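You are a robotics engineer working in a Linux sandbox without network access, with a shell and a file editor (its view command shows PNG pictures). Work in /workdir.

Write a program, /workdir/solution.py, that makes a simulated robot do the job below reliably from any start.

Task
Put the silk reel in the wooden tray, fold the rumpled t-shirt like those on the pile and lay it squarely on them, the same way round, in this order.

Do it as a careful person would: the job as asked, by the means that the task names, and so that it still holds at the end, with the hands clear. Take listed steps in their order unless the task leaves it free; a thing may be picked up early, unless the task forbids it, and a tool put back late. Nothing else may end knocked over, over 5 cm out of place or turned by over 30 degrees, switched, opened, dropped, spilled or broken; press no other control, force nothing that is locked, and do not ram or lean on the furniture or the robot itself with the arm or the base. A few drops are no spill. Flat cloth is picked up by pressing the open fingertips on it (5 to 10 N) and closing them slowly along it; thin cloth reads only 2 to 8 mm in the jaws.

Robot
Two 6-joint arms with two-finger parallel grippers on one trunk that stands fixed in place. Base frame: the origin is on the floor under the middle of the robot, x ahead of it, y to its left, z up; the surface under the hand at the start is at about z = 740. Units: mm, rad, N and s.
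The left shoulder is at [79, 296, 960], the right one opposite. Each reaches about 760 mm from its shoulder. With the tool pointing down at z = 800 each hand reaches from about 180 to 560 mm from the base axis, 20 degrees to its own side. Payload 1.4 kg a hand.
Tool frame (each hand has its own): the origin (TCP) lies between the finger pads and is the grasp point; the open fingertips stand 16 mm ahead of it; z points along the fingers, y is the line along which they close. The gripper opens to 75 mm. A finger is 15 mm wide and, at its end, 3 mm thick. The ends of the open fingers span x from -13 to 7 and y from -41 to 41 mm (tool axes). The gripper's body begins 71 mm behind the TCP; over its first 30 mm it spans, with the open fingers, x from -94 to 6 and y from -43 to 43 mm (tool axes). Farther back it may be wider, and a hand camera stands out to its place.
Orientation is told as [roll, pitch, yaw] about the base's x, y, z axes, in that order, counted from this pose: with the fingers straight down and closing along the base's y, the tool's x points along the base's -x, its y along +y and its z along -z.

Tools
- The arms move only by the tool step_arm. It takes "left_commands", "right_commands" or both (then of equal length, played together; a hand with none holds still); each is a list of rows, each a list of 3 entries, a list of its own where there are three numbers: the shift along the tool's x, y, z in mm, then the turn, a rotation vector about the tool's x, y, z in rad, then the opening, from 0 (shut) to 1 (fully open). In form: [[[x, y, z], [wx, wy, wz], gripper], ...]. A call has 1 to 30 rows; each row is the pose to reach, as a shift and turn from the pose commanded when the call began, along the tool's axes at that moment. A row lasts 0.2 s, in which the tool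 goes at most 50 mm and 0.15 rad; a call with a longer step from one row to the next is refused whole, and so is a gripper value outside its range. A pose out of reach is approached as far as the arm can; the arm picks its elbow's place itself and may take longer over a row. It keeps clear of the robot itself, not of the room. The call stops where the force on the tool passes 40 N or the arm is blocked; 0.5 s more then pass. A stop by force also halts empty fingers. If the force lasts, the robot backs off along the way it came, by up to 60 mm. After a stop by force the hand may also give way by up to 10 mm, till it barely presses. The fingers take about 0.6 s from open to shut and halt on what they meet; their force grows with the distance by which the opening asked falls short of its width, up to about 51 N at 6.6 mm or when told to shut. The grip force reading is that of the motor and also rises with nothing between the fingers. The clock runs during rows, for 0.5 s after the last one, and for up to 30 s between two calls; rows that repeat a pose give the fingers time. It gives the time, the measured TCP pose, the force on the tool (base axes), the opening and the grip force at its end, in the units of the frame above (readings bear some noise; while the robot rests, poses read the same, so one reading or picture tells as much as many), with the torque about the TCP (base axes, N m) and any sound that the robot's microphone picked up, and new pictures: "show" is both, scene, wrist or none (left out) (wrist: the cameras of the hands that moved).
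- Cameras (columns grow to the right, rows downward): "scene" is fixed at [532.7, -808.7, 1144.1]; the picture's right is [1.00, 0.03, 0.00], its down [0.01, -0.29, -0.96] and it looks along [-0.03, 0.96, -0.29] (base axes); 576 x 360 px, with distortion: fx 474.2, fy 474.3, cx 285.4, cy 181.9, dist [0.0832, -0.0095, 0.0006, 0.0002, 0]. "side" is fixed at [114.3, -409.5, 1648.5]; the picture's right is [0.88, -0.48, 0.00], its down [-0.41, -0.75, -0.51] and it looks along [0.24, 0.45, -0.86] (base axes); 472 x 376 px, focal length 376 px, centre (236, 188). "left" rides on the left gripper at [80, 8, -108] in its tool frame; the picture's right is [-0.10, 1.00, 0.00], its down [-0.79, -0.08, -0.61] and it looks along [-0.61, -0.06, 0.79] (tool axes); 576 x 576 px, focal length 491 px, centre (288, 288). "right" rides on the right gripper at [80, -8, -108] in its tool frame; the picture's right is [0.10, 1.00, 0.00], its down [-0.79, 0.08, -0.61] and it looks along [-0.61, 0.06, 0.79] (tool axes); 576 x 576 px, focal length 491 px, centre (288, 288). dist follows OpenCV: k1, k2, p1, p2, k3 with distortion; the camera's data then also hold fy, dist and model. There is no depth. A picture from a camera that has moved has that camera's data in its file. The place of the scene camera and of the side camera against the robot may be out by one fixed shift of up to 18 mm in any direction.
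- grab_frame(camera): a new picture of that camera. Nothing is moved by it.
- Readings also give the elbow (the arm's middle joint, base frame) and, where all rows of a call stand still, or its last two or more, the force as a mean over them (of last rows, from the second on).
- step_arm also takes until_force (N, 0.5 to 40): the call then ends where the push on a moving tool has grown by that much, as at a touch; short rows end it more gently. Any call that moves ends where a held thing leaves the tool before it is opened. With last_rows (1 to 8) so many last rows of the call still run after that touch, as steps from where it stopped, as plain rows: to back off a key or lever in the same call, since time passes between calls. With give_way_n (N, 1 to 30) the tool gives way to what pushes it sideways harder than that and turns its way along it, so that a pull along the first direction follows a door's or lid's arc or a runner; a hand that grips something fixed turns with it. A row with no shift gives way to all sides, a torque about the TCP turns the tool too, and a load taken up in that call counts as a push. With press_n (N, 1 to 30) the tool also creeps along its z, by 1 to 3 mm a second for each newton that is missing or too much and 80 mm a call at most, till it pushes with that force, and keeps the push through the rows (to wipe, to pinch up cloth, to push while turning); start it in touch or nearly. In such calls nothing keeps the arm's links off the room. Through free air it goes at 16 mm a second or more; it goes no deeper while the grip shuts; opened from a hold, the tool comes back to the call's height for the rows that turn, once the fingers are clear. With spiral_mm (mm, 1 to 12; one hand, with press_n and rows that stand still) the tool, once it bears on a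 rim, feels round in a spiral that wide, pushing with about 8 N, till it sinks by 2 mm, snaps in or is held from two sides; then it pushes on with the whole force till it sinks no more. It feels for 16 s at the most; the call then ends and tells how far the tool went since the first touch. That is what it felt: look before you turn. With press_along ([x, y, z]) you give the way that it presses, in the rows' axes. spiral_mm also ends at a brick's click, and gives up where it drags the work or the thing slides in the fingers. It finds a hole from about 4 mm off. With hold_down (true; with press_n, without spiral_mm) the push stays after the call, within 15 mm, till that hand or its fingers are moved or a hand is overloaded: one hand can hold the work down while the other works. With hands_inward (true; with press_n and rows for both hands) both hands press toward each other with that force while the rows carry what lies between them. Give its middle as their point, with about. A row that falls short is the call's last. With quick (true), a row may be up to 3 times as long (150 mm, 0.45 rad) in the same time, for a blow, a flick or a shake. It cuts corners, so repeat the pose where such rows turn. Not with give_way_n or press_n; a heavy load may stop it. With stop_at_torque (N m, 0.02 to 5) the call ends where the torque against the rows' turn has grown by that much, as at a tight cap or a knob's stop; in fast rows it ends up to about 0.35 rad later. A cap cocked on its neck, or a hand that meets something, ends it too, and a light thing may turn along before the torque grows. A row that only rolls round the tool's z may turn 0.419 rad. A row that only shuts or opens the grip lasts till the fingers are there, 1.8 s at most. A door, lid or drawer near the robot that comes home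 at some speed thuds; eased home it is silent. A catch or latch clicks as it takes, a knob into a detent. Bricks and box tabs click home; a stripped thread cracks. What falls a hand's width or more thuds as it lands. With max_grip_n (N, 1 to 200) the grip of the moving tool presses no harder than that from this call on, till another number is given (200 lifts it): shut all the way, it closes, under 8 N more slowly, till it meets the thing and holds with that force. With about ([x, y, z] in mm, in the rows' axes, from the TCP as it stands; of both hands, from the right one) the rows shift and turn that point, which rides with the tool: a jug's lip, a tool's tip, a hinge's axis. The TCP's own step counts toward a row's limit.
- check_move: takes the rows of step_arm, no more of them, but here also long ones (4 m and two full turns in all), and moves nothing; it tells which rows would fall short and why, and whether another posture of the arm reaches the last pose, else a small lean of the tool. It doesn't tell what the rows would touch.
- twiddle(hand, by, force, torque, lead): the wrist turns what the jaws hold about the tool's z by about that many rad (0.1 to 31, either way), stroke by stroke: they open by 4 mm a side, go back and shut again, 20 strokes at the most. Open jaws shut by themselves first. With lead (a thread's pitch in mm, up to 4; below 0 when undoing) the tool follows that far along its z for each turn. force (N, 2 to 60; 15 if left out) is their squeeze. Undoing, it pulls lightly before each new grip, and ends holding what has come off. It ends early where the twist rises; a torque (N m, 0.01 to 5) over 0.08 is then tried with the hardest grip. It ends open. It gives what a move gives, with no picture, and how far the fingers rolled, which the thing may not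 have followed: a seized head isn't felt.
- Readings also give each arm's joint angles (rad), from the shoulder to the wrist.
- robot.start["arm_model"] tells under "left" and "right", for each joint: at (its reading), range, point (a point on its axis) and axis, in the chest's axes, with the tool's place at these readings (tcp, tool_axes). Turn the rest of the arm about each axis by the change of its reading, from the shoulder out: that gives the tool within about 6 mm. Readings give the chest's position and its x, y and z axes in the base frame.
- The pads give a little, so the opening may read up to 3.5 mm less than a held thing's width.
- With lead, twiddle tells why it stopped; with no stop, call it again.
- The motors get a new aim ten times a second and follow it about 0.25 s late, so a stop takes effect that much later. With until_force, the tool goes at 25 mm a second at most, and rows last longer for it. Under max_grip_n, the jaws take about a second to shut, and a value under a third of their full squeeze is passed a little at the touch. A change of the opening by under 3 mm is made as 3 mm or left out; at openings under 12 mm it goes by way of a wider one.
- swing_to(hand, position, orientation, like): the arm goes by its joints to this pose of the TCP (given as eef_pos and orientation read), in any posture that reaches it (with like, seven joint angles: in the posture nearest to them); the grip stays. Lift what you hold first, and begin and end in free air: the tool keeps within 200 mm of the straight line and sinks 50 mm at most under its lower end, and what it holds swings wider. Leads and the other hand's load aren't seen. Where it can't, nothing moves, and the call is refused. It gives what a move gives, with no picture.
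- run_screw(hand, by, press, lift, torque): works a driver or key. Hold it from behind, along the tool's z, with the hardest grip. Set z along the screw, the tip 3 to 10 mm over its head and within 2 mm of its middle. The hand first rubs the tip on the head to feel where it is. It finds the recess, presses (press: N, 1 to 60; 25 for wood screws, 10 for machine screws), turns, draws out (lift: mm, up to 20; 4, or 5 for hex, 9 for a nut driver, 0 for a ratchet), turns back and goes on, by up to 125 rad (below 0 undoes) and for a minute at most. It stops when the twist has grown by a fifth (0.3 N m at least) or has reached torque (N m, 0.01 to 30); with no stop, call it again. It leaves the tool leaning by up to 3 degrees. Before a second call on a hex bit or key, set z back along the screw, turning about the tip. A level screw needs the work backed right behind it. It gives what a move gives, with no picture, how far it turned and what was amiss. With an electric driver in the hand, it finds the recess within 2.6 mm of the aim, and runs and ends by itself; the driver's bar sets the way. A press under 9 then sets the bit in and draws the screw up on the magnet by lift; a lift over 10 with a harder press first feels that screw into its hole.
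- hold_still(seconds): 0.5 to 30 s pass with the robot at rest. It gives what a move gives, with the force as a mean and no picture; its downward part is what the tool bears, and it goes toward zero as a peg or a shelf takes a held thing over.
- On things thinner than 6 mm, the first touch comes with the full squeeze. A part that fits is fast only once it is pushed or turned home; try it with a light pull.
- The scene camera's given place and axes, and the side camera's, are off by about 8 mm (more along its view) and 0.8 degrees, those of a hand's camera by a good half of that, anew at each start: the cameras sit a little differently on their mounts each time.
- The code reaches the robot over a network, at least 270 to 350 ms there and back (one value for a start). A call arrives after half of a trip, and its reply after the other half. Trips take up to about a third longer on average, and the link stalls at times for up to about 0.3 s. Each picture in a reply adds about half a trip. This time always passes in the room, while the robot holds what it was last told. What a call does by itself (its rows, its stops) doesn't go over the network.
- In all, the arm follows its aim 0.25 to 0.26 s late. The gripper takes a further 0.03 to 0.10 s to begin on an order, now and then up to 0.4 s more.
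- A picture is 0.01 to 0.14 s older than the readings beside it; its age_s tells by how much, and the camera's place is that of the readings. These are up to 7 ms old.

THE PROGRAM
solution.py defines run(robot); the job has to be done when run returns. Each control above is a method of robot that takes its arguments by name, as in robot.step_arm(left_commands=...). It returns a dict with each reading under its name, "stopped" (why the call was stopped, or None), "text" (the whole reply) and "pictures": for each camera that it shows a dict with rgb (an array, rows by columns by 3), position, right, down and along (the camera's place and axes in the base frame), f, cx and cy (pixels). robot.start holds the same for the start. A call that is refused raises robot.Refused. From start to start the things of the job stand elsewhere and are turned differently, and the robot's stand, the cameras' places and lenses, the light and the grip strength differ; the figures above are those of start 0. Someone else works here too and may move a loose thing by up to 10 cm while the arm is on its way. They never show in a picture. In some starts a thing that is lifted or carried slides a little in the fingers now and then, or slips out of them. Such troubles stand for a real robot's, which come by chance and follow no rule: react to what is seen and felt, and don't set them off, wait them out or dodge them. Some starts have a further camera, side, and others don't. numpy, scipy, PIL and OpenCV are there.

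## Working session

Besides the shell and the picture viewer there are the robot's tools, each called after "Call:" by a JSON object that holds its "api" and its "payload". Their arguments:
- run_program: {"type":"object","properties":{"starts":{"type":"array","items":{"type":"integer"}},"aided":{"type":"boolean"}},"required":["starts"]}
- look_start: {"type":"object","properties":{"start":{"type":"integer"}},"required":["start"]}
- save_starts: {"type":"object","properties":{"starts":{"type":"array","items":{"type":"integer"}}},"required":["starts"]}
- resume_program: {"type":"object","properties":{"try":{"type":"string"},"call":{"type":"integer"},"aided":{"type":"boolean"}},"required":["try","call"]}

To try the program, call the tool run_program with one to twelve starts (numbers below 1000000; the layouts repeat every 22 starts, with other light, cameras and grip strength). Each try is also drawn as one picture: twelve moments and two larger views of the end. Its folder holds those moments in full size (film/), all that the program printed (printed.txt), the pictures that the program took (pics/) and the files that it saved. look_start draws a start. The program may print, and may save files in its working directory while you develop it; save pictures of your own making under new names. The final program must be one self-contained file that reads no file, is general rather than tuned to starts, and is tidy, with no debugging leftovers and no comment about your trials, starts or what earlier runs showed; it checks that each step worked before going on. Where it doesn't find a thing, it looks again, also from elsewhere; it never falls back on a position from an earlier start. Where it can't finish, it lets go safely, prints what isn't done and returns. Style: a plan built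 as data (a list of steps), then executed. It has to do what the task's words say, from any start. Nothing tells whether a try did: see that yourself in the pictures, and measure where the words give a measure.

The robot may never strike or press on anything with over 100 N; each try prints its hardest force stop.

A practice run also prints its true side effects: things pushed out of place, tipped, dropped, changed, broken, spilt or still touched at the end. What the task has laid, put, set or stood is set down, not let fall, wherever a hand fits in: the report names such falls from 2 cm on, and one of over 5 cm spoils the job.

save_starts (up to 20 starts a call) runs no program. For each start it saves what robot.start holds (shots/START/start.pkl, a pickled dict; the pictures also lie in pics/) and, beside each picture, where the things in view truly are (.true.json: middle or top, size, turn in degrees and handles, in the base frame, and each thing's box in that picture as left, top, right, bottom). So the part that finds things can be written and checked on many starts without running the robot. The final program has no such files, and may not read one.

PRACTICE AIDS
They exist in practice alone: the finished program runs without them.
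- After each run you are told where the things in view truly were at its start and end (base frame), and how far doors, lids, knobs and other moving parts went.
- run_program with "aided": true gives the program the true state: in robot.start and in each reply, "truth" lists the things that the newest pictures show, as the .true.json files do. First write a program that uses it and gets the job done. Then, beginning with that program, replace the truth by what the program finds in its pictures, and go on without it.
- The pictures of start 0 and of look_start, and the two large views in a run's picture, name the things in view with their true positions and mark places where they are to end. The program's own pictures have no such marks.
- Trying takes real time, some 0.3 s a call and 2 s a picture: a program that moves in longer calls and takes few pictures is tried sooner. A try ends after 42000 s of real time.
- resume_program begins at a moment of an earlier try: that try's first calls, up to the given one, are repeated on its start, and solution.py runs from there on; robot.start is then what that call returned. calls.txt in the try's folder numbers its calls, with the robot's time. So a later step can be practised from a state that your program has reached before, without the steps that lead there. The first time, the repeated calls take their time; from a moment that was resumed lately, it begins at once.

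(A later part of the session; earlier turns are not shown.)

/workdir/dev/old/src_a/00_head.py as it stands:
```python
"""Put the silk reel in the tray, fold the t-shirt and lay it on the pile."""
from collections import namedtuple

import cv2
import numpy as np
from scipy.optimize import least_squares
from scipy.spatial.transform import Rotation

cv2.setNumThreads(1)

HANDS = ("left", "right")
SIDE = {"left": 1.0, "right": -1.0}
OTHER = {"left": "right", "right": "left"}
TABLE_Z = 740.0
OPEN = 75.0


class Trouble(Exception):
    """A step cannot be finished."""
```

View /workdir/dev/t.png

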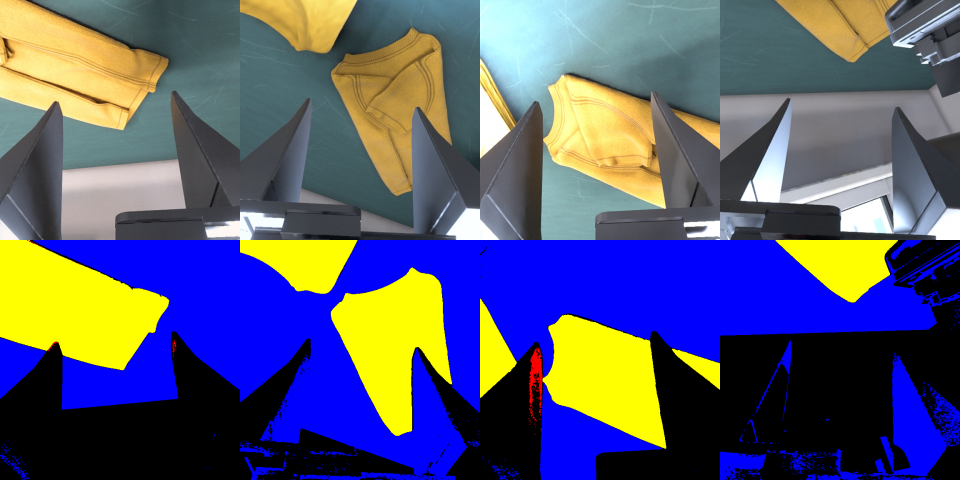

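```bash
cd /workdir/dev; wc -l src/*.py; cat build.sh; cat src/82_fold.py
```

```text
   28 src/00_head.py
  129 src/10_geometry.py
  168 src/12_paths.py
   89 src/20_views.py
  134 src/30_calib.py
  212 src/40_rig.py
  104 src/50_map.py
  135 src/60_find.py
  113 src/70_reel.py
  110 src/80_cloth.py
  283 src/82_fold.py
   76 src/90_plan.py
 1581 total
#!/bin/bash
# usage: build.sh [experiment files...]; without any, the final program
cd /workdir/dev
if [ $# -eq 0 ]; then cat src/*.py > ../solution.py; else cat src/*.py harness.py "$@" > ../solution.py; fi
python3 -c "import ast;ast.parse(open('/workdir/solution.py').read())"


# ---------------------------------------------------------------- folding the shirt
# The shirt is hung by its right fold line and laid face down, which folds that side in. Then the other side is
# folded in, and the shoulders over to the hem. The strip's frame points to the collar; in it the left hand works
# at the lesser coordinates.

SLEEVE = np.array([(108, 165), (81, 115), (0, 0), (-82, 62), (-68, 90)], float)   # about its tip, toward the collar
CORNER = np.array([(110, 0), (0, 0), (0, 110)], float)                            # side seam and hem
SHOULDER_FOLD, HEM_FOLD = (104, 158), 61        # where the fold line ends: from the sleeve's tip, from the side seam
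WIDTH, SLEEVE_TIP = 174.0, 118.0                # of the strip; how far ahead of its middle a flat sleeve ends

# The room that the strip takes, and the places of both hands (along, across, height) that are hardest to reach.
FOOTPRINT = dotted(np.array([(200, 105), (-222, 105), (-222, -160), (-40, -160), (92, -245), (222, -57), (222, 57)]), 40)
HARDEST_AT_FIRST = [((-186, -270, 345), (186, -270, 345)), ((-186, 88, 8), (186, 88, 8)),
                    ((-200, -142, 0), (88, -230, 0)), ((-180, -142, 85), (108, -230, 85)), ((170, -80, 0, 0.1), (170, 80, 0))]
HARDEST_AT_LAST = [((330, -80, 165, 0.1), (330, 80, 165)), ((30, -78, 0), (30, 78, 0))]

# The ways of the hands. To where the shirt hangs: share of the way, height. Laying it down: along and across the strip,
# height; the drag toward the hem rolls out the lower sleeve's edge, which tends to land tucked under.
SWING = ((0.03, 270), (0.15, 375), (0.3, 375), (0.45, 375), (0.6, 375), (0.8, 375), (1, 375))
LAY_DOWN = ((40, -275, 348), (40, -240, 305), (0, -165, 252), (0, -78, 190), (0, 30, 90), (0, 75, 28), (0, 88, 8))
# Folding a side in: share of the way, height as a share of the flap. Folding in half: share of the way, height, twist.
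SIDE_ARC = ((0, 0), (0.15, 0.3), (0.4, 0.5), (0.62, 0.46), (0.82, 0.22), (1, 0))
HALF_ARC = ((0.2, 160, 0), (0.42, 140, 0), (0.62, 95, 0), (0.82, 55, 0.1), (0.97, 36, 0.9), (1, 24, 1))
# Onto the pile: way and height as shares of the hanging length, tilt.
PILE_ARC = ((0.02, 1.12, 0.6), (0.15, 0.92, 0.6), (0.42, 0.7, 0.55), (0.72, 0.48, 0.5), (0.98, 0.3, 0.4))

# Carrying the folded shirt: each hand's bite at a side edge, the least width of all its layers in the jaws, the height
# of the pinched ridge, and where in the pile's frame its fold is aimed so that it settles on the pile's edge.
BITES, ALL_LAYERS, RIDGE = {"left": 33.0, "right": 28.0}, 6.7, 24.0
FOLD_AIM, FOLD_TURN = (-129.0, 16.0), -0.12
FULL_REACH = 766.0
# Smoothing: where along the pile the hands draw the cloth apart, and how far they go lengthwise as they do.
TUGS = ((-60, 0), (-10, 0), (35, 10), (-80, -10))


def find_side(outline, collar):
    """The frames of the sleeve and of the hem's corner that lie flat on the right of a shirt seen with its collar ahead."""
    sleeve, miss = fit_edge(SLEEVE, outline, outline[::3], collar + np.radians(np.arange(-40, 41, 5)))
    near = outline[np.linalg.norm(outline - sleeve.at(-290, 100), axis=1) < 130]
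    if miss > 6 or not len(near):
        raise Trouble("the shirt shows no flat sleeve")
    corner, miss = fit_edge(CORNER, outline, near, sleeve.angle + np.radians(np.arange(-40, 36, 5)))
    if miss > 6:
        raise Trouble("the shirt shows no flat corner")
    return sleeve, corner


def efforts(arms, frames, pairs):
    """For each frame, how hard the hands find pairs of places (along, across, height) in it; at height 0 they pinch."""
    def goal(frame, a, u, h, turn=np.pi):
        slack = (1, 1, 0.15, 0.12, 0.02) if h == 0 else (2, 2, 2, 0.8, 2)
        return Goal(at_height(frame.at(a, u), h), wrap(frame.angle + turn), 0.1, slack)

    return sum(postures(arms, [{hand: goal(frame, *place) for hand, place in zip(HANDS, pair)} for frame in frames])[1]
               for pair in pairs)


def place_for_strip(job):
    """Where to lay the shirt and where to draw its hem to, clear of the other things and with every fold in reach."""
    others = job.others | (painted(job.tray.frame.placed(box(TRAY_SIZE))) > 0)
    frames = [Frame(middle, np.radians(angle)) for angle in range(-175, -100, 10)
              for middle in np.mgrid[440:561:20, -110:111:20].reshape(2, -1).T]
    costs = crowding(read_map(clearance(others), np.array([f.placed(FOOTPRINT) for f in frames])).min(axis=1), 30, 8)
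    costs += [crowding(f.at(186, -270)[0], 220, 12) for f in frames]
    hopeful = np.argsort(costs)[:160]
    costs = costs[hopeful] + efforts(job.rig.arms, [frames[i] for i in hopeful], HARDEST_AT_FIRST)
    choices = [(costs[i], frames[hopeful[i]], a) for i in np.argsort(costs)[:50] for a in (-70, -45, -20, 5)]
    hems = [Frame(frame.at(a, 0), frame.angle) for _, frame, a in choices]
    best = np.argmin([choice[0] for choice in choices] + efforts(job.rig.arms, hems, HARDEST_AT_LAST))
    return choices[best][1], hems[best].origin


def lies_face_up(job):
    frame = Frame(job.shirt.mean(axis=0), 0.0)
    see_shirt(job, frame, (((90, 110), (100, -140)), ((-110, 90), (-110, -130))), level=3)
    return area(job.shirt) > 80000


def turn_face_down(job):
    """Hangs the shirt by the ends of its right fold line, which smooths it, and lays it down on its front."""
    rig = job.rig
    sleeve, corner = find_side(job.shirt, 0.0)
    job.strip, job.landing = place_for_strip(job)
    strip, at_hem, at_shoulder = job.strip, corner.at(0, HEM_FOLD), sleeve.at(*SHOULDER_FOLD)
    tab = float(np.clip(TABLE_FRONT + 20 - at_hem[0], 28, 50))
    askew = np.clip((290 - corner.at(tab, HEM_FOLD)[0]) / 300, 0, 0.15)     # the wrist needs room in front of the trunk
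    far = np.clip((reach("right", at_shoulder) - 600) / 80, 0, 1)           # slanting fingers need a wider bite
    spots = {"left": spot(at_hem, -corner.along, tab, 32, wrap(corner.angle - askew)),
             "right": spot(at_shoulder, sleeve.along, 9 - 3 * far, 42 + 14 * far, wrap(sleeve.angle))}
    station = {hand: taken.goal for hand, taken in pinch(rig, spots, force=9, level=3).items()}
    ends = np.array([tab - 234, 186 + 26 * far])

    def line(frame, u, h, slack=0):
        return {hand: Goal(at_height(frame.at(a, u), h), frame.angle, 0.0, CARRY) for hand, a in zip(HANDS, ends + [slack, 0])}

    start, angle = (station["left"].p + station["right"].p)[:2] / 2, heading(station["right"].p - station["left"].p)
    swing = [line(Frame(start + (strip.at(0, -277) - start) * s ** 2 + np.sin(np.pi * s) * np.array([50, -40]),
                        angle + (strip.angle - angle) * s), 0, h, slack=10) for s, h in SWING]
    rig.move(lifted(station, 110, CARRY), *swing, speed=160, rest=3)
    check_hold(rig)
    rig.move(*(line(Frame(strip.at(a, 0), strip.angle), u, h) for a, u, h in LAY_DOWN), speed=120)
    let_go(rig, 20.0)


def lies_face_down(job):
    see_shirt(job, job.strip, (((-160, -90), (170, 40)), ((130, -150), (-120, 50))), level=4)
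    points = job.strip.of(job.shirt)
    slope, edge = np.polyfit(*np.transpose([(a, span_at(points, a)[1]) for a in range(-170, 171, 20)]), 1)
    job.strip = Frame(job.strip.at(0, edge - WIDTH / 2), job.strip.angle + np.arctan(slope))
    return 95000 < area(job.shirt) < 130000 and np.ptp(points[:, 0]) > 400


def fold_other_side(job):
    """Takes the hem's corner and the sleeve's tip, draws the sleeve straight, and turns that side over."""
    rig, strip = job.rig, job.strip
    sleeve, corner = find_side(job.shirt, strip.angle)
    spots = {"left": spot(corner.at(18, 0), -corner.across, 10, 26, wrap(corner.angle + np.pi)),
             "right": spot(sleeve.placed(10 * unit(SLEEVE[3])), -strip.across, 12, 26, wrap(strip.angle + np.pi))}
    taken = pinch(rig, spots, force=7, level=3)
    lengthwise = strip.of(job.shirt)[:, 0]
    droop = np.clip((lengthwise.min() + lengthwise.max()) / 2 + SLEEVE_TIP - strip.of(sleeve.origin)[0], 0, 45)
    stations = [{} for _ in SIDE_ARC]
    for hand, ahead, tug, loop in (("left", 0, 0, 8), ("right", droop, 9, 18)):
        goal = taken[hand].goal
        straight = goal.p[:2] + ahead * (strip.along - 0.4 * strip.across)
        flap = -WIDTH / 2 - strip.of(straight)[1] - taken[hand].opening / 2
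        for station, (share, rise) in zip(stations, SIDE_ARC):
            place = straight + (share * (2 * flap - loop + tug) - tug) * strip.across
            station[hand] = goal._replace(p=at_height(place, 16 + rise * flap), slack=CARRY)
    rig.move(*stations, speed=110)
    check_hold(rig)
    let_go(rig, 16.0, sweep=28 * strip.across)


def fit_strip(job, end, length):
    """The frame between the strip's long sides with its origin on the straight end (1 or -1), and by how much it misses."""
    shape = np.array([(-end * length, 90), (0, 90), (0, -90), (-end * length, -90)], float)
    last = end * np.max(end * job.strip.of(job.shirt)[:, 0])
    origins = job.strip.placed(np.mgrid[-30:31:5, -30:31:5].reshape(2, -1).T + [last, 0])
    return fit_edge(shape, job.shirt, origins, job.strip.angle + np.radians(np.arange(-20, 21, 4)))


def is_a_strip(job):
    see_shirt(job, job.strip, (((-160, -40), (170, 40)), ((150, -60), (-120, 50))), level=8)
    job.hem, miss = fit_strip(job, -1, 360)
    return miss < 12 and np.ptp(job.hem.of(job.shirt)[:, 1]) < WIDTH + 45


def drift(view, hem, side):
    """How far to the left of its frame the strip's end lies, as seen past the shut fingers."""
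    past_fingers = cv2.fillPoly(np.ones(view.rgb.shape[:2], np.uint8), [np.array(SHUT_FINGERS)], 0)
    shifts = np.arange(-25, 36)

    def seen(layer, u):
        band = hem.placed(np.stack(np.meshgrid(np.arange(10, 115, 3), u + shifts), axis=-1))
        return view.read(layer * past_fingers, at_height(band, 5))

    edges = sum(seen(view.colours.cloth, side + gap) * seen(view.colours.table, side - gap) for gap in (3, 6, 10, 15, 20))
    return shifts[np.argmax(edges.mean(axis=1) - 0.002 * abs(shifts - 10))]


def fold_in_half(job):
    """Lifts the shoulders, draws the hem to where they can be laid on it, and lays them there with the collar up."""
    rig, hem = job.rig, job.hem
    points, spots = hem.of(job.shirt), {}
    yaws = {"left": wrap(hem.angle + 0.1), "right": wrap(hem.angle + np.pi)}
    for index, hand in enumerate(HANDS):
        side = span_at(points, points[:, 0].max() - 60)[index]
        a = span_at(points, side + SIDE[hand] * 16, axis=1)[1] - 18
        spots[hand] = spot(hem.at(a, span_at(points, a - 10)[index]), -SIDE[hand] * hem.across, 12, 36, yaws[hand])
    held = {hand: hem.of(taken.goal.p) for hand, taken in pinch(rig, spots, force=8, level=8).items()}
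    start, middle = np.mean(list(held.values()), axis=0)

    def hold(a, h, turned_over, aside=0.0, twist=0.0):
        station = {}
        for hand, (own, u) in held.items():
            ahead, higher = (own - start) * direction(np.pi * turned_over)
            place = at_height(hem.at(a + ahead, u + aside + SIDE[hand] * 10 * min(twist + 0.4, 1)), h + higher)
            station[hand] = Goal(place, yaws[hand] + SIDE[hand] * 1.65 * twist, 0.1, (0.7, 0.7, 0.15, 0.4, 1.0))
        return station

    landing = hem.of(job.landing)[0]
    far, end = landing + start - 81, landing + 26
    rig.move(hold(start - 4, 40, 0.1), hold(start + 0.3 * (far - start), 132, 0.25), hold(far, 165, 0.3),
             speed=100, rest=2, show="wrist")
    check_hold(rig)
    sides = span_at(points, 45)
    aside = drift(rig.views()[1], Frame(hem.at(landing, 0), hem.angle), sides[0]) + np.mean(sides) - middle
    rig.move(*(hold(far + (end - far) * share, h, 0.3 + 0.7 * share, aside * min(0.3 + share, 1), twist)
               for share, h, twist in HALF_ARC), speed=100)
    check_hold(rig)
    let_go(rig, 24.0, sweep=-42 * hem.along, apart=-12 * hem.across)
    job.strip = Frame(hem.at(end + 45, middle + aside), hem.angle)


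def is_folded(job):
    see_shirt(job, job.strip, (((-70, -60), (70, 90)), ((70, -90), (-70, 60))), level=14)
    job.fold, miss = fit_strip(job, 1, 170)
    length, width = np.ptp(job.fold.of(job.shirt), axis=0)
    return miss < 12 and length < 275 and width < WIDTH + 70


def out_of_reach(place):
    """How far to the left a place has to move for the left hand to get there."""
    ahead, aside = place[:2] - shoulder("left")[:2]
    return max(-aside - np.sqrt(FULL_REACH ** 2 - ahead ** 2), 0.0)


def spread(rig, hands, left):
    """Loosens the hands and strokes the pinched edges outward as the jaws open."""
    rig.set_jaws(hands, [18.0])
    rig.move({hand: goal._replace(p=goal.p + [*(SIDE[hand] * BITES[hand] * left), 0]) for hand, goal in rig.goals(hands).items()},
             speed=25, jaws=50.0)


def lay_on_pile(job):
    """Hangs the folded shirt by its side edges, sets its fold on the pile's near edge and lays it out from there."""
    rig, fold = job.rig, job.fold
    job.pile = locate(rig, "pile", find_pile, job.pile, PILE_HEIGHT)
    pile = job.pile.frame
    length = 161 - min(0.6 * out_of_reach(pile.at(35, 45)), 12)         # from the fold to the hands
    sides = span_at(fold.of(job.shirt), -length)
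    spots = {hand: spot(fold.at(-length, u), -SIDE[hand] * fold.across, BITES[hand], 2 * BITES[hand] + 6, wrap(fold.angle + np.pi))
             for hand, u in zip(HANDS, sides)}
    taken = pinch(rig, spots, force=9, level=12, least=ALL_LAYERS)
    start = Frame(fold.at(-length, np.mean(sides)), fold.angle)
    target = Frame(pile.at(*FOLD_AIM), wrap(pile.angle) - np.pi + FOLD_TURN)
    across = {hand: start.of(taken[hand].goal.p)[1] + SIDE[hand] * 11 for hand in HANDS}
    leaves = {hand: np.append(RIDGE * fold.along, 0) @ rig.pose(hand).R for hand in HANDS}      # where the cloth leaves the jaws

    def hold(frame, a, h, tilt=0.6, hanging=1.0):
        aside = [0, out_of_reach(frame.at(a, across["left"]))]
        return {hand: Goal(at_height(frame.at(a, across[hand]) + aside, h), wrap(frame.angle + np.pi), tilt, CARRY,
                           hanging * leaves[hand]) for hand in HANDS}

    free, end = length - RIDGE, -length - 10
    high = free + 80
    rig.move(hold(start, 30, 60, 0.3), hold(start, 80, 160, 0.4), hold(start, 110, high), speed=120, rest=1)
    check_hold(rig)
    between = Frame((start.at(110, 0) + target.at(-60, 0)) / 2, target.angle)
    rig.move(hold(between, 0, high), hold(target, 0, high), speed=150, rest=3)
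    rig.move(*(hold(target, -a * free, PILE_HEIGHT + h * free, tilt) for a, h, tilt in PILE_ARC),
             hold(target, end, PILE_HEIGHT + 20, 0.3, hanging=0), speed=100)
    short = out_of_reach(target.at(end, across["left"]))
    if short > 6:                       # the right hand draws the shirt the rest of the way alone
        spread(rig, ["left"], pile.across)
        rig.move(shifted(rig.goals(["right"]), [0, -short, 0]), speed=40)
    spread(rig, ["right"] if short > 6 else HANDS, pile.across)
    let_go(rig, 50.0)


def smooth_out(job):
    """Presses the cloth near both side edges and draws it apart, at each place that the left hand reaches."""
    rig, pile = job.rig, job.pile.frame

    def pressing(a, u):
        return {hand: Goal(at_height(pile.at(a, SIDE[hand] * u), PILE_HEIGHT + 9), wrap(pile.angle), 0.3, CARRY) for hand in HANDS}

    rig.open_with_next_move(HANDS, 14.0)
    rig.move(lifted(pressing(TUGS[0][0], 76), 70), way=ROAM)
    for a, ahead in TUGS:
        if out_of_reach(pile.at(a, 58)) < 3:
            start, end = pressing(a, 58), pressing(a + ahead, 76)
            rig.move(lifted(start, 40), start, speed=80)
            rig.move(end, speed=25, rest=1)
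            rig.move(lifted(end, 45))
    rig.open_with_next_move()


def overhang(job):
    """By how much the cloth on the pile reaches past the pile's edges."""
    pile, level = job.pile.frame, PILE_HEIGHT + 15
    seen = TableMap(inspect(job.rig, nearer_hand(pile.origin), pile.origin, level), level)
    found = outlines(solid(seen.cloth, 4), 15000)
    if not found:
        raise Trouble("the pile is not to be seen")
    return np.max(abs(pile.of(found[0])), axis=0) - FOLDED.max(axis=0)


def lies_on_pile(job):
    return overhang(job).max() < 25
```

```bash
cd /workdir/dev; cat src/80_cloth.py; cat src/90_plan.py
```

```text
# ---------------------------------------------------------------- handling cloth
# A spot is a goal for a pinch, measured from a place on the cloth's edge where "out" points away from the cloth.

Spot = namedtuple("Spot", "goal edge out opening")
HOVER = (4, 4, 0.2, 0.12, 0.06)


def spot(edge, out, inset, opening, yaw):
    return Spot(Goal(at_height(edge - inset * out, 0), yaw, 0.1, LEVEL), edge, out, opening)


def edge_shift(view, spot, level):
    """How much farther out than expected the view shows the spot's edge."""
    steps = np.arange(-45, 31.0)
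    band = Frame(spot.edge, heading(spot.out)).placed(np.stack(np.meshgrid(steps, np.arange(-4, 5.0)), axis=-1))
    cloth, table = (view.read(layer, at_height(band, level)).mean(axis=0) for layer in (view.colours.cloth, view.colours.table))
    agreement = np.cumsum(cloth - table)
    best = agreement.argmax()
    if agreement[best] < 4 or agreement[best] - agreement[-1] < 2:
        raise Trouble("the edge of the shirt is not where it was")
    return steps[best] + 0.5


def press_and_close(rig, station, force, level):
    """Presses the open fingertips on the cloth and closes them along it; takes that up again if a layer slips."""
    rig.move(lifted(station, 2 * level + 6), speed=150)
    arms = {hand: rig.arms[hand] for hand in station}
    for _ in range(3):
        try:
            rig.move(station, speed=100)
            rig.play({hand: [arm.told + share * (arm.pressing(force) - arm.told) for share in (0.2, 0.4, 0.6, 0.8, 1, 1)]
                      for hand, arm in arms.items()})
            steps = max(int(max(arm.opening for arm in arms.values()) - 7) // 8, 0)
            return rig.play({hand: [arm.told] * (steps + 1) for hand, arm in arms.items()},
                            {hand: [*np.linspace(arm.opening, min(arm.opening, 14), steps + 1)[1:], 0.0]
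                             for hand, arm in arms.items()})
        except Stopped as stop:
            if "left the tool" not in str(stop):
                raise
            for hand, arm in arms.items():
                arm.opening = rig.width(hand) * (rig.width(hand) > 12)


def pinch(rig, spots, force, level, least=1.5):
    """Pinches up cloth that lies about level mm high; a hand that misses tries again with a wider bite.

    Returns the spots as they were taken."""
    taken, waiting = {}, list(spots)
    for wider, wanted in ((0, least), (6, 0.85 * least), (12, 0.7 * least)):
        for hand in waiting:
            rig.open_with_next_move([hand], min(spots[hand].opening + wider, OPEN))
        edges = {hand: spots[hand].goal._replace(p=at_height((spots[hand].edge + spots[hand].goal.p[:2]) / 2, level)) for hand in waiting}
        views = rig.look(shifted(rig.backed_off(edges, 85), 0, HOVER))
        for hand in waiting:
            goal, _, out, opening = spots[hand]
            shift = (edge_shift(views[hand], spots[hand], level) - wider / 2) * out
            taken[hand] = spots[hand]._replace(goal=goal._replace(p=goal.p + [*shift, 0]), opening=opening + wider)
            rig.arms[hand].held_from = lifted({hand: taken[hand].goal}, level + 8)[hand]
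        station = {hand: taken[hand].goal for hand in waiting}
        try:
            press_and_close(rig, station, force, level)
            rig.move(lifted(station, 10), speed=60)
        except Stopped:
            rig.move(lifted(station, 10), speed=60)
        waiting = [hand for hand in station if not wanted <= rig.width(hand) < 20]
        if not waiting:
            return taken
        rig.set_jaws(waiting, [24.0])
        rig.move(lifted(rig.goals(waiting), 30))
    raise Trouble("the fingers get no hold of the shirt")


def let_go(rig, opening, sweep=np.zeros(2), apart=np.zeros(2)):
    """Opens both hands a little, strokes the pinched ridge flat along the sweep, and draws them up."""
    rig.set_jaws(HANDS, [opening])
    swept = {hand: goal._replace(p=goal.p + [*(sweep + SIDE[hand] * apart), 2], slack=CARRY) for hand, goal in rig.goals().items()}
    rig.move(swept, lifted(swept, 25), lifted(swept, 80), speed=120)
    rig.open_with_next_move()


def see_shirt(job, frame, targets, level):
    """Looks at pairs of places of a frame, then at whatever part of the shirt was not in view; notes its outline."""
    rig, views = job.rig, []
    for pair in targets:
        views += rig.look({hand: watching(hand, frame.at(*place), level) for hand, place in zip(HANDS, pair)}).values()
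    beside_pile = clearance(painted(job.pile.frame.placed(FOLDED))) > 22
    for _ in range(3):
        seen = TableMap(views, level)
        found = outlines(solid(seen.cloth & beside_pile, 4), 15000)
        if not found:
            views += gaze(rig, SURVEY)
            continue
        job.shirt = found[0]
        cut = job.shirt[read_map(clearance(solid(~seen.seen, 6)), job.shirt) < 5]
        if len(cut) < 12:
            return
        place = cut[len(cut) // 2]
        views.append(rig.look(alone(nearer_hand(place), watching(nearer_hand(place), place, level)))[nearer_hand(place)])
    if not found:
        raise Trouble("the shirt is not to be seen")


def span_at(points, a, axis=0):
    """The least and the greatest of the other coordinate where an outline crosses a line."""
    other = points[abs(points[:, axis] - a) < 6, 1 - axis]
    if not len(other):
        raise Trouble("the shirt has lost its shape")
    return other.min(), other.max()


# ---------------------------------------------------------------- the plan


class Job:
    """The robot, and what was last seen of each thing."""

    def __init__(self, robot):
        self.rig = Rig(robot)
        self.views = self.rig.views()
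        self.room = self.others = self.reel = self.tray = self.pile = self.shirt = None
        self.strip = self.landing = self.hem = self.fold = None
        self.matches = 0


def survey(job):
    """Looks over the table with both hands, and learns from the pictures where the hands truly are."""
    rig = job.rig
    rig.restart()
    job.views += gaze(rig, OUTSKIRTS if job.room else SURVEY)
    job.matches = calibrate(rig.arms, job.views)
    job.room = TableMap(job.views)
    job.reel, job.tray, job.pile = (find(job.views) for find in (find_reel, find_tray, find_pile))
    job.shirt = next(iter(outlines(solid(job.room.cloth, 4), 60000)), None)


def knows_the_table(job):
    if job.matches < 30 or any(thing is None for thing in (job.reel, job.tray, job.pile, job.shirt)):
        return False
    to_be_moved = painted(job.shirt) | painted(job.reel.frame.origin + box(np.array([60, 60])))
    job.others = job.room.taken() & (clearance(to_be_moved) > 12)
    across = to_places(np.argwhere(solid(job.room.table, 10))[:, ::-1])[:, 1]
    for hand, arm in job.rig.arms.items():
        arm.side_room = max(SIDE_ROOM, np.max(SIDE[hand] * across))
        arm.pile = at_height(job.pile.frame.origin, -100), np.append(abs(FOLDED @ job.pile.frame.axes).max(axis=0) + 8, 100 + PILE_HEIGHT + 15)
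    return True


# A step: what it achieves, the look that tells whether it can begin, the deed, the look that tells whether it worked.
Step = namedtuple("Step", "aim ready deed done tries")
PLAN = [
    Step("find the things on the table", None, survey, knows_the_table, 3),
    Step("put the silk reel in the tray", sees_reel_and_tray, put_reel_in_tray, reel_is_in_tray, 5),
    Step("lay the t-shirt face down with one side folded in", lies_face_up, turn_face_down, lies_face_down, 3),
    Step("fold in its other side", lies_face_down, fold_other_side, is_a_strip, 3),
    Step("fold it in half", is_a_strip, fold_in_half, is_folded, 3),
    Step("lay it on the pile", is_folded, lay_on_pile, lies_on_pile, 3),
    Step("smooth it", lies_on_pile, smooth_out, lies_on_pile, 2),
]


def carry_out(job, step, just_seen):
    """Tries a step, each time after a fresh look, until it is seen to have worked. Returns whether it did."""
    for attempt in range(step.tries):
        try:
            if step.ready and (attempt or step.ready is not just_seen) and not step.ready(job):
                return False
            step.deed(job)
            if step.done(job):
                return True
            print(f"Did not manage to {step.aim}.")
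        except (Trouble, job.rig.robot.Refused) as trouble:
            print(f"Could not {step.aim}: {trouble}.")
            let_go_safely(job.rig)
    return False


def run(robot):
    job, just_seen = Job(robot), None
    for index, step in enumerate(PLAN):
        if not carry_out(job, step, just_seen):
            print("Not done:", "; ".join(left.aim for left in PLAN[index:]))
            return
        just_seen = step.done
    print("The reel is in the tray, and the t-shirt lies folded on the pile.")
```

```bash
cd /workdir/dev; cat src/00_head.py src/20_views.py src/40_rig.py src/70_reel.py
```

```text
"""Put the silk reel in the tray, fold the t-shirt and lay it on the pile."""
from collections import namedtuple
from contextlib import suppress
from itertools import product

import cv2
import numpy as np
from scipy.linalg import block_diag
from scipy.ndimage import map_coordinates
from scipy.optimize import least_squares
from scipy.spatial.transform import Rotation

cv2.setNumThreads(1)

HANDS = ("left", "right")
SIDE = {"left": 1.0, "right": -1.0}
OTHER = {"left": "right", "right": "left"}
TABLE_Z, TABLE_FRONT = 740.0, 200.0      # the top, and from where on it is in easy reach
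OPEN = 75.0


class Trouble(Exception):
    """A step cannot be finished."""


class Stopped(Trouble):
    """A move was cut short."""


# ---------------------------------------------------------------- pictures

CLEAR_OF_GRIPPER = [(0, 0), (575, 0), (575, 290), (450, 165), (385, 165), (385, 380),
                    (205, 380), (205, 165), (130, 165), (0, 300)]
SHUT_FINGERS = [(270, 215), (325, 215), (475, 470), (575, 470), (575, 575), (0, 575), (0, 470), (125, 470)]
Colours = namedtuple("Colours", "table cloth wood red")


def surrounded(mask, votes, width):
    """The patches of a mask for which the votes in and about them add up to more than nothing."""
    patches = cv2.connectedComponents(cv2.dilate(np.uint8(mask), np.ones((2 * width + 1, 2 * width + 1))))[1]
    return mask & (np.bincount(patches.ravel(), votes.ravel()) > 0)[patches]


def classify(rgb):
    """Sorts the pixels by colour into green table, yellow cloth with its print, brown wood and red thread."""
    r, g, b = cv2.split(cv2.GaussianBlur(rgb, (0, 0), 1.0).astype(np.float32) + 4)
    redness, yellowness = np.log(r / g), np.log(g / b)
    table = (redness < np.where(r > 170, -0.15, -0.07)) & (yellowness < 0.2)
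    cloth = (redness > -0.1) & (yellowness > np.maximum(0.18, 0.1 + 1.25 * redness))
    glare = (g > 222) & (r > 222) & ~cloth
    cloth |= surrounded(glare, np.float32(cloth) - table, 3) | glare & (yellowness > 0.04)
    red = redness > np.maximum(0.4, 0.34 + 0.75 * yellowness)
    printed = surrounded(red, (cloth - 0.55) * ~red, 10)
    wood = (redness > 0.16) & (redness < 0.7) & (yellowness > 0.03) & (yellowness < 1.15 * redness)
    return Colours(table, cloth | printed, wood & ~red, red & ~printed)


class View:
    """A picture from a hand's camera, with the arm's readings at that moment."""

    def __init__(self, arm, picture, reading):
        self.arm, self.rgb, self.colours = arm, picture["rgb"], classify(picture["rgb"])
        self.K = np.array([[picture["f"], 0, picture["cx"] - 0.5], [0, picture["f"], picture["cy"] - 0.5], [0, 0, 1]])
        self.q = inverse(arm.hand, reading)
        self.torques = weight_torques(arm.hand, self.q)
        axes = np.column_stack([picture["right"], picture["down"], picture["along"]])
        self.mount = Pose(reading.R.T @ (picture["position"] - reading.p), reading.R.T @ axes)
        self.camera = self.camera_with(arm.errors)
        self.jaws_open = arm.opening == OPEN

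    def clear(self):
        """The part of the picture that neither the fingers nor what they hold can hide."""
        mask = self.arm.clear.copy()
        mask[[0, -1]] = mask[:, [0, -1]] = 0
        if not self.jaws_open:
            mask[198:, 170:406] = 0
        return mask

    def camera_with(self, errors):
        tool = forward(self.arm.hand, bent(self.q, self.torques, errors))[0]
        mount = remounted(self.mount, errors)
        return Pose(tool.p + tool.R @ mount.p, tool.R @ mount.R)

    def rays(self, pixels):
        pixels = np.asarray(pixels, float).reshape(-1, 2)
        return np.column_stack([pixels, np.ones(len(pixels))]) @ np.linalg.inv(self.K).T

    def to_plane(self, pixels, h=0.0):
        """Where the pixels lie if they show something h mm over the table."""
        d = self.rays(pixels) @ self.camera.R.T
        return self.camera.p[:2] + d[:, :2] * ((TABLE_Z + h - self.camera.p[2]) / np.minimum(d[:, 2:], -1e-3))

    def project(self, points):
        u = (points - self.camera.p) @ self.camera.R @ self.K.T
        return u[..., :2] / np.maximum(u[..., 2:], 1e-3)

    def read(self, layer, points):
        """The values of a layer of the picture at points of the room; zero outside the picture."""
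        return map_coordinates(np.float32(layer), np.moveaxis(self.project(points)[..., ::-1], -1, 0), order=1)

    def homography(self, origin, step, h=0.0):
        """From a grid over the table (columns along x, rows along y) to the picture."""
        c = self.camera.p
        return self.K @ self.camera.R.T @ np.array([[step, 0, origin[0] - c[0]], [0, step, origin[1] - c[1]],
                                                    [0, 0, TABLE_Z + h - c[2]]])

    def warp(self, image, origin, size, step, h=0.0):
        return cv2.warpPerspective(image, self.homography(origin, step, h), size,
                                   flags=cv2.WARP_INVERSE_MAP | cv2.INTER_LINEAR)

    def depths(self, h=0.0):
        """For each pixel, how far ahead of the camera the level h mm over the table lies."""
        a = self.camera.R[2] @ np.linalg.inv(self.K)
        rows, columns = np.ogrid[:self.rgb.shape[0], :self.rgb.shape[1]]
        slope = np.minimum(a[0] * columns + a[1] * rows + a[2], -1e-3)
        return ((TABLE_Z + h - self.camera.p[2]) / slope).astype(np.float32)


# ---------------------------------------------------------------- moving the arms

ROW_TIME, ROW_SHIFT, ROW_TURN = 0.2, 46.0, 0.135
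JOINT_STIFFNESS = np.array([80.0, 80.0, 80.0, 10.0, 10.0, 10.0])        # N m per rad
JOINT_FRICTION = np.array([0.004, 0.013, 0.008, 0.007, 0.006, 0.006])   # by which a joint trails its command, in rad


class Arm:
    """What is known of one arm: its errors, the angles q that it should read, and those that it was told."""

    def __init__(self, hand, q, opening):
        self.hand, self.opening = hand, opening
        self.errors, self.clear, self.side_room = USUAL_ERRORS.copy(), None, SIDE_ROOM
        self.pile, self.held_from = PLATFORM, None
        self.rest_at(q)

    def rest_at(self, q):
        self.q = self.told = q
        tip = self.true_pose(q)
        yaw, tilt = angles_of(tip.R)
        self.goal = Goal(tip.p, q[0] + wrap(yaw - q[0]), tilt, LOOK)

    def true_pose(self, q):
        return forward(self.hand, bent(q, weight_torques(self.hand, q), self.errors))[0]

    def leading(self, path):
        """The commands for a path: they run ahead of it by as much as friction holds the joints back."""
        lead, commands = np.clip(self.told - self.q, -JOINT_FRICTION, JOINT_FRICTION), []
        for before, q in zip([self.q, *path], path):
            lead = np.clip(lead + 1.5 * (q - before), -JOINT_FRICTION, JOINT_FRICTION)
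            commands.append(q + lead)
        return commands

    def pressing(self, force):
        """The command that presses the fingertips straight down where they are."""
        tip, origins, frames = forward(self.hand, self.q)
        torques = load_torques(origins, frames, tip.p, force)
        return self.q + torques / JOINT_STIFFNESS + JOINT_FRICTION * np.tanh(torques / 0.1)

    def rows(self, commands, openings):
        start, poses = forward(self.hand, self.told)[0], forward(self.hand, np.array(commands))[0]
        shifts = (poses.p - poses.R @ TIP - start.p + start.R @ TIP) @ start.R
        return [[shift.tolist(), turn.tolist(), float(opening / OPEN)]
                for shift, turn, opening in zip(shifts, rotvec(start.R.T @ poses.R), openings)]


class Rig:
    """Both arms, moved together along planned paths."""

    def __init__(self, robot):
        self.robot, self.reply = robot, robot.start
        self.arms = {hand: Arm(hand, inverse(hand, self.reading(hand)), OPEN if self.width(hand) > 40 else 0.0)
                     for hand in HANDS}

    def reading(self, hand):
        R = Rotation.from_euler("xyz", self.reply[hand + "_orientation"]).as_matrix() @ DOWN
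        return Pose(np.array(self.reply[hand + "_eef_pos"]) + R @ TIP, R)

    def pose(self, hand):
        """Where the fingertips truly are."""
        return self.arms[hand].true_pose(inverse(hand, self.reading(hand)))

    def width(self, hand):
        return self.reply[hand + "_gripper_width"]

    def views(self):
        pictures = self.reply.get("pictures") or {}
        return [View(self.arms[hand], pictures[hand], self.reading(hand)) for hand in HANDS if hand in pictures]

    def restart(self, hands=HANDS):
        """Sets the commands to where the hands are, so that shifts count from a known pose."""
        for hand in hands:
            pose = self.reading(hand)
            self.arms[hand].rest_at(inverse(hand, pose))
            try:
                self.reply = self.robot.swing_to(hand=hand, position=(pose.p - pose.R @ TIP).tolist(),
                                                 orientation=Rotation.from_matrix(pose.R @ DOWN).as_euler("xyz").tolist())
            except self.robot.Refused:
                continue

    def play(self, commands, openings=None, **options):
        """Runs one call, with a row for each command. Raises Stopped if it is cut short."""
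        for hand, track in commands.items():
            arm = self.arms[hand]
            widths = (openings or {}).get(hand, [arm.opening] * len(track))
            options[hand + "_commands"] = arm.rows(track, widths)
            arm.told, arm.opening = track[-1], widths[-1]
        self.reply = self.robot.step_arm(**options)
        stopped = self.reply["stopped"] or next((key for key in self.reply if "out of reach" in key), None)
        if stopped:
            self.restart(commands)
            raise Stopped(stopped)

    def in_rows(self, path, speed):
        """The commands of both arms for a path, at steps that fit into a row."""
        knots, needs = {}, []
        for index, (hand, arm) in enumerate(self.arms.items()):
            coarse = [arm.told, *arm.leading(path[:, index])]
            knots[hand] = resampled(coarse, np.arange(len(coarse)), np.linspace(0, len(path), 8 * len(path) + 1))
            tips = forward(hand, knots[hand])[0]
            needs += [np.linalg.norm(np.diff(tips.p - tips.R @ TIP, axis=0), axis=1) / min(speed * ROW_TIME, ROW_SHIFT),
                      np.linalg.norm(rotvec(tips.R[:-1].swapaxes(1, 2) @ tips.R[1:]), axis=1) / ROW_TURN]
        times = np.r_[0, np.cumsum(np.max(needs, axis=0) + 1e-4)]
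        rows = np.linspace(0, times[-1], int(times[-1]) + 2)[1:]
        return {hand: resampled(knots[hand], times, rows) for hand in HANDS}

    def in_reach(self, commands):
        count = len(commands["left"])
        picked = np.unique(np.linspace(0, count - 1, min(count, 30)).round().astype(int))
        rows = {hand + "_commands": arm.rows(commands[hand][picked], [arm.opening] * 30) for hand, arm in self.arms.items()}
        return "fall short" not in self.robot.check_move(**rows)["text"]

    def plan(self, stations, way, speed):
        """The knots, path and commands of the first way on which the arms keep well apart, else of the best one."""
        detours, best, widest = [()], None, -np.inf
        if way is ROAM:
            parked = {hand: viewpoint(hand, *PARKING) for hand in stations[0]}
            detours += [(parked,)] + [(parked, {hand: goal}) for hand, goal in stations[0].items() if len(parked) > 1]
        for margin, detour in product((0, 12, 28), detours):
            knots = knots_through(self.arms, (*detour, *stations), way)
            path = smooth_path(self.arms, knots, margin)
            commands = self.in_rows(path, speed)
            gap = ball_gaps(*(ball_centres(hand, commands[hand]) for hand in HANDS), RADII, RADII).min()
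            if gap > widest + 3 and self.in_reach(commands):
                best, widest = (knots, path, commands), gap
            if widest > 15:
                break
        if not best:
            raise Trouble("the arms find no way")
        return best

    def move(self, *stations, speed=200, way=None, rest=0, show="none", jaws=None, **options):
        """Takes the hands through the stations, each a goal for one hand or both; their jaws may open on the way."""
        knots, path, commands = self.plan(stations, way, speed)
        count = len(commands["left"])
        rows = np.minimum(np.arange(count + rest), count - 1)
        parts = np.array_split(rows, -(-len(rows) // 30))
        widths = {hand: np.linspace(arm.opening, jaws if jaws and hand in stations[-1] else arm.opening, count)
                  for hand, arm in self.arms.items()}
        for part in parts:
            self.play({hand: commands[hand][part] for hand in HANDS}, {hand: widths[hand][part] for hand in HANDS},
                      show=show if part is parts[-1] else "none", **options)
        for index, (hand, arm) in enumerate(self.arms.items()):
            arm.q, arm.goal = path[-1, index], knots[hand][-1]

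    def set_jaws(self, hands, openings):
        """Steps the jaws through the openings while the hands stand still."""
        with suppress(Stopped):
            self.play({hand: [self.arms[hand].told] * len(openings) for hand in hands}, {hand: openings for hand in hands})

    def look(self, station):
        """Takes the hands to the station, through free air, and returns what their cameras show."""
        self.move(station, speed=230, way=ROAM, rest=1, show="wrist")
        return {view.arm.hand: view for view in self.views()}

    def backed_off(self, station, distance):
        """The station with each hand drawn back along its fingers."""
        whole = {hand: station.get(hand, arm.goal) for hand, arm in self.arms.items()}
        axes = {hand: self.arms[hand].true_pose(q).R[:, 2] for hand, q in zip(HANDS, postures(self.arms, [whole])[0][0])}
        return {hand: goal._replace(p=goal.p - distance * axes[hand], slack=(*goal.slack[:3], 0.1, goal.slack[4]),
                                    tilt=np.arctan2(axes[hand][:2] @ direction(goal.yaw), -axes[hand][2]))
                for hand, goal in station.items()}

    def goals(self, hands=HANDS):
        return {hand: self.arms[hand].goal for hand in hands}

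    def open_with_next_move(self, hands=HANDS, opening=OPEN):
        for hand in hands:
            self.arms[hand].opening = opening


def check_hold(rig, hands=HANDS, least=0.6):
    for hand in hands:
        if rig.width(hand) < least:
            raise Trouble(f"the {hand} hand is empty")


def set_down(rig, station):
    """Lowers what the hands hold until it is felt to rest: it may have slid in the fingers, and a first touch may be friction."""
    rig.move(lifted(station, 40), speed=120)
    for _ in range(2):
        with suppress(Stopped):
            return rig.move(station, speed=18, rest=1, until_force=12)


def let_go_safely(rig):
    """Takes what the hands hold back to where it lay, opens them there and lifts them clear."""
    shut = {hand: arm.held_from for hand, arm in rig.arms.items() if arm.opening == 0 and arm.held_from}
    loaded = {hand: goal for hand, goal in shut.items() if rig.width(hand) > 0.6}
    empty = {hand: arm.goal for hand, arm in rig.arms.items() if hand not in loaded and arm.goal.p[2] < TABLE_Z + 90}

    def lay_back():
        here = rig.goals(loaded)
        if any(norm((here[hand].p - loaded[hand].p)[:2]) > 20 for hand in loaded):
            rise = max(TABLE_Z + 110 - min(goal.p[2] for goal in here.values()), 0)
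            rig.move(lifted(here, rise, CARRY), lifted(loaded, 100), speed=120, way=CARRY)
        set_down(rig, loaded)

    def open_jaws(hands):
        for hand in hands:
            rig.set_jaws([hand], [min(rig.width(hand) + 20, OPEN)])

    for hands, action in ((empty, lambda: open_jaws(empty)), (empty, lambda: rig.move(lifted(empty, 90, CARRY))),
                          (loaded, lay_back), (loaded, lambda: open_jaws(loaded)),
                          (loaded, lambda: rig.move(lifted(rig.goals(loaded), 90, CARRY)))):
        try:
            if hands:
                action()
        except (Trouble, rig.robot.Refused) as trouble:
            print("While letting go:", trouble)
    rig.open_with_next_move()


# ---------------------------------------------------------------- the reel

EASY_REACH, CARRY_HEIGHT = 650.0, 100.0
FIRM = (0.5, 0.5, 0.1, 0.03, 0.02)


def see_reel(job):
    job.reel = locate(job.rig, "silk reel", find_reel, job.reel, REEL_LENGTH / 2, ASLANT)


def see_tray(job, look=STEEPLY, hand=None):
    job.tray = locate(job.rig, "tray", find_tray, job.tray, TRAY_HEIGHT, look, hand)


def sees_reel_and_tray(job):
    see_tray(job)
    see_reel(job)
    return True


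def within_tray(job):
    return bool(np.all(abs(job.tray.frame.of(job.reel.frame.origin)) < TRAY_SIZE / 2 - REEL_RADIUS))


def reel_is_in_tray(job):
    see_reel(job)
    see_tray(job)
    return within_tray(job)


def halfway_place(job):
    """A bare place that both hands reach."""
    places = np.mgrid[400:721:10, -250:251:10].reshape(2, -1).T.astype(float)
    farthest = np.max([np.linalg.norm(places - shoulder(hand)[:2], axis=1) for hand in HANDS], axis=0)
    room = read_map(clearance(job.room.taken() | ~solid(job.room.seen, 10)), places)
    return places[np.argmin(crowding(room, 55, 10) + crowding(-farthest, -560, 60))]


def reel_hold(hand, place, floor, yaw, tilt):
    """The goal at which the fingers reach past the axis of a reel that rests at the place, so that it cannot shoot out."""
    return Goal(at_height(place + 24 * np.tan(tilt) * direction(yaw), floor + 10), yaw, tilt, FIRM)


def best_hold(rig, hand, reel, target):
    """The yaws at the reel and at the target, and the one tilt for both, that suit the arm best."""
    start = reel.frame.origin
    yaw = facing(hand, start, reel.frame.angle + np.pi / 2) if reel.lying else azimuth(hand, start)
    choices = [(yaw, azimuth(hand, target) + turn, tilt) for turn in (0, -0.6, 0.6, -1.2, 1.2)
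               for tilt in (0.3, 0.45, 0.6, 0.75)]
    costs = [postures(rig.arms, [alone(hand, reel_hold(hand, place, 0, choice[end], choice[2])) for choice in choices])[1]
             for end, place in enumerate((start, target))]
    return choices[np.argmin(sum(costs) + [abs(choice[1] - azimuth(hand, target)) for choice in choices])]


def take_reel(job, hand, floor, yaw, tilt):
    rig, place = job.rig, job.reel.frame.origin
    above = rig.backed_off({hand: reel_hold(hand, place, floor, yaw, tilt)}, 120)[hand]
    seen = reel_near([rig.look(alone(hand, above))[hand]], [place])
    if not seen or not seen.sure or seen.lying != job.reel.lying or norm(seen.frame.origin - place) > 24:
        raise Trouble("the reel is no longer where it was")
    hold = {hand: reel_hold(hand, (place + seen.frame.origin) / 2, floor, yaw, tilt)}
    rig.move(rig.backed_off(hold, 60), hold, speed=100, rest=1)
    rig.arms[hand].held_from = hold[hand]
    rig.set_jaws([hand], [50.0, 42.0, 0.0])
    rig.move(lifted(hold, CARRY_HEIGHT), speed=120)
    check_hold(rig, [hand], REEL_RADIUS)


def is_over_tray(job, view):
    """Whether the view shows no bare table where the tray should be."""
    inside = np.mgrid[-1:1:15j, -1:1:15j].reshape(2, -1).T * (TRAY_SIZE / 2 - 8)
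    points = at_height(job.tray.frame.placed(inside), TRAY_HEIGHT / 2)
    return view.read(view.colours.table & (view.clear() > 0), points).mean() < 0.04


def carry_reel(job):
    """Takes the reel toward the tray; where no hand reaches both, to a place from which the other hand can.

    Returns whether it went all the way."""
    rig, start, tray = job.rig, job.reel.frame.origin, job.tray.frame.origin
    hand = min(HANDS, key=lambda hand: max(reach(hand, start), reach(hand, tray)))
    direct = reach(hand, tray) < EASY_REACH and reach(hand, start) < EASY_REACH + 70
    direct = direct or nearer_hand(start) == nearer_hand(tray) or reach(nearer_hand(tray), start) < EASY_REACH + 40
    hand, target = (hand, tray) if direct else (nearer_hand(start), halfway_place(job))
    yaw, end_yaw, tilt = best_hold(rig, hand, job.reel, target)
    lower = (REEL_LENGTH / 2 - REEL_RADIUS) * job.reel.lying
    take_reel(job, hand, -lower, yaw, tilt)
    for _ in range(4):
        hold = {hand: reel_hold(hand, target, TRAY_FLOOR * direct - lower - 1, end_yaw, tilt)}
        view = rig.look(lifted(hold, CARRY_HEIGHT))[hand]
        check_hold(rig, [hand], REEL_RADIUS)
        if not direct or is_over_tray(job, view):
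            break
        see_tray(job, PAST_A_LOAD, hand)
        target = job.tray.frame.origin
    else:
        raise Trouble("the hand does not get over the tray")
    job.reel = job.reel._replace(frame=Frame(target, end_yaw))
    rig.arms[hand].held_from = hold[hand]
    set_down(rig, hold)
    rig.set_jaws([hand], [42.0, 50.0])
    clear = rig.backed_off(rig.goals([hand]), 60)
    rig.move(clear, lifted(clear, 50), speed=120)
    rig.open_with_next_move()
    return direct


def put_reel_in_tray(job):
    if not within_tray(job) and not carry_reel(job):
        see_reel(job)
        carry_reel(job)
```

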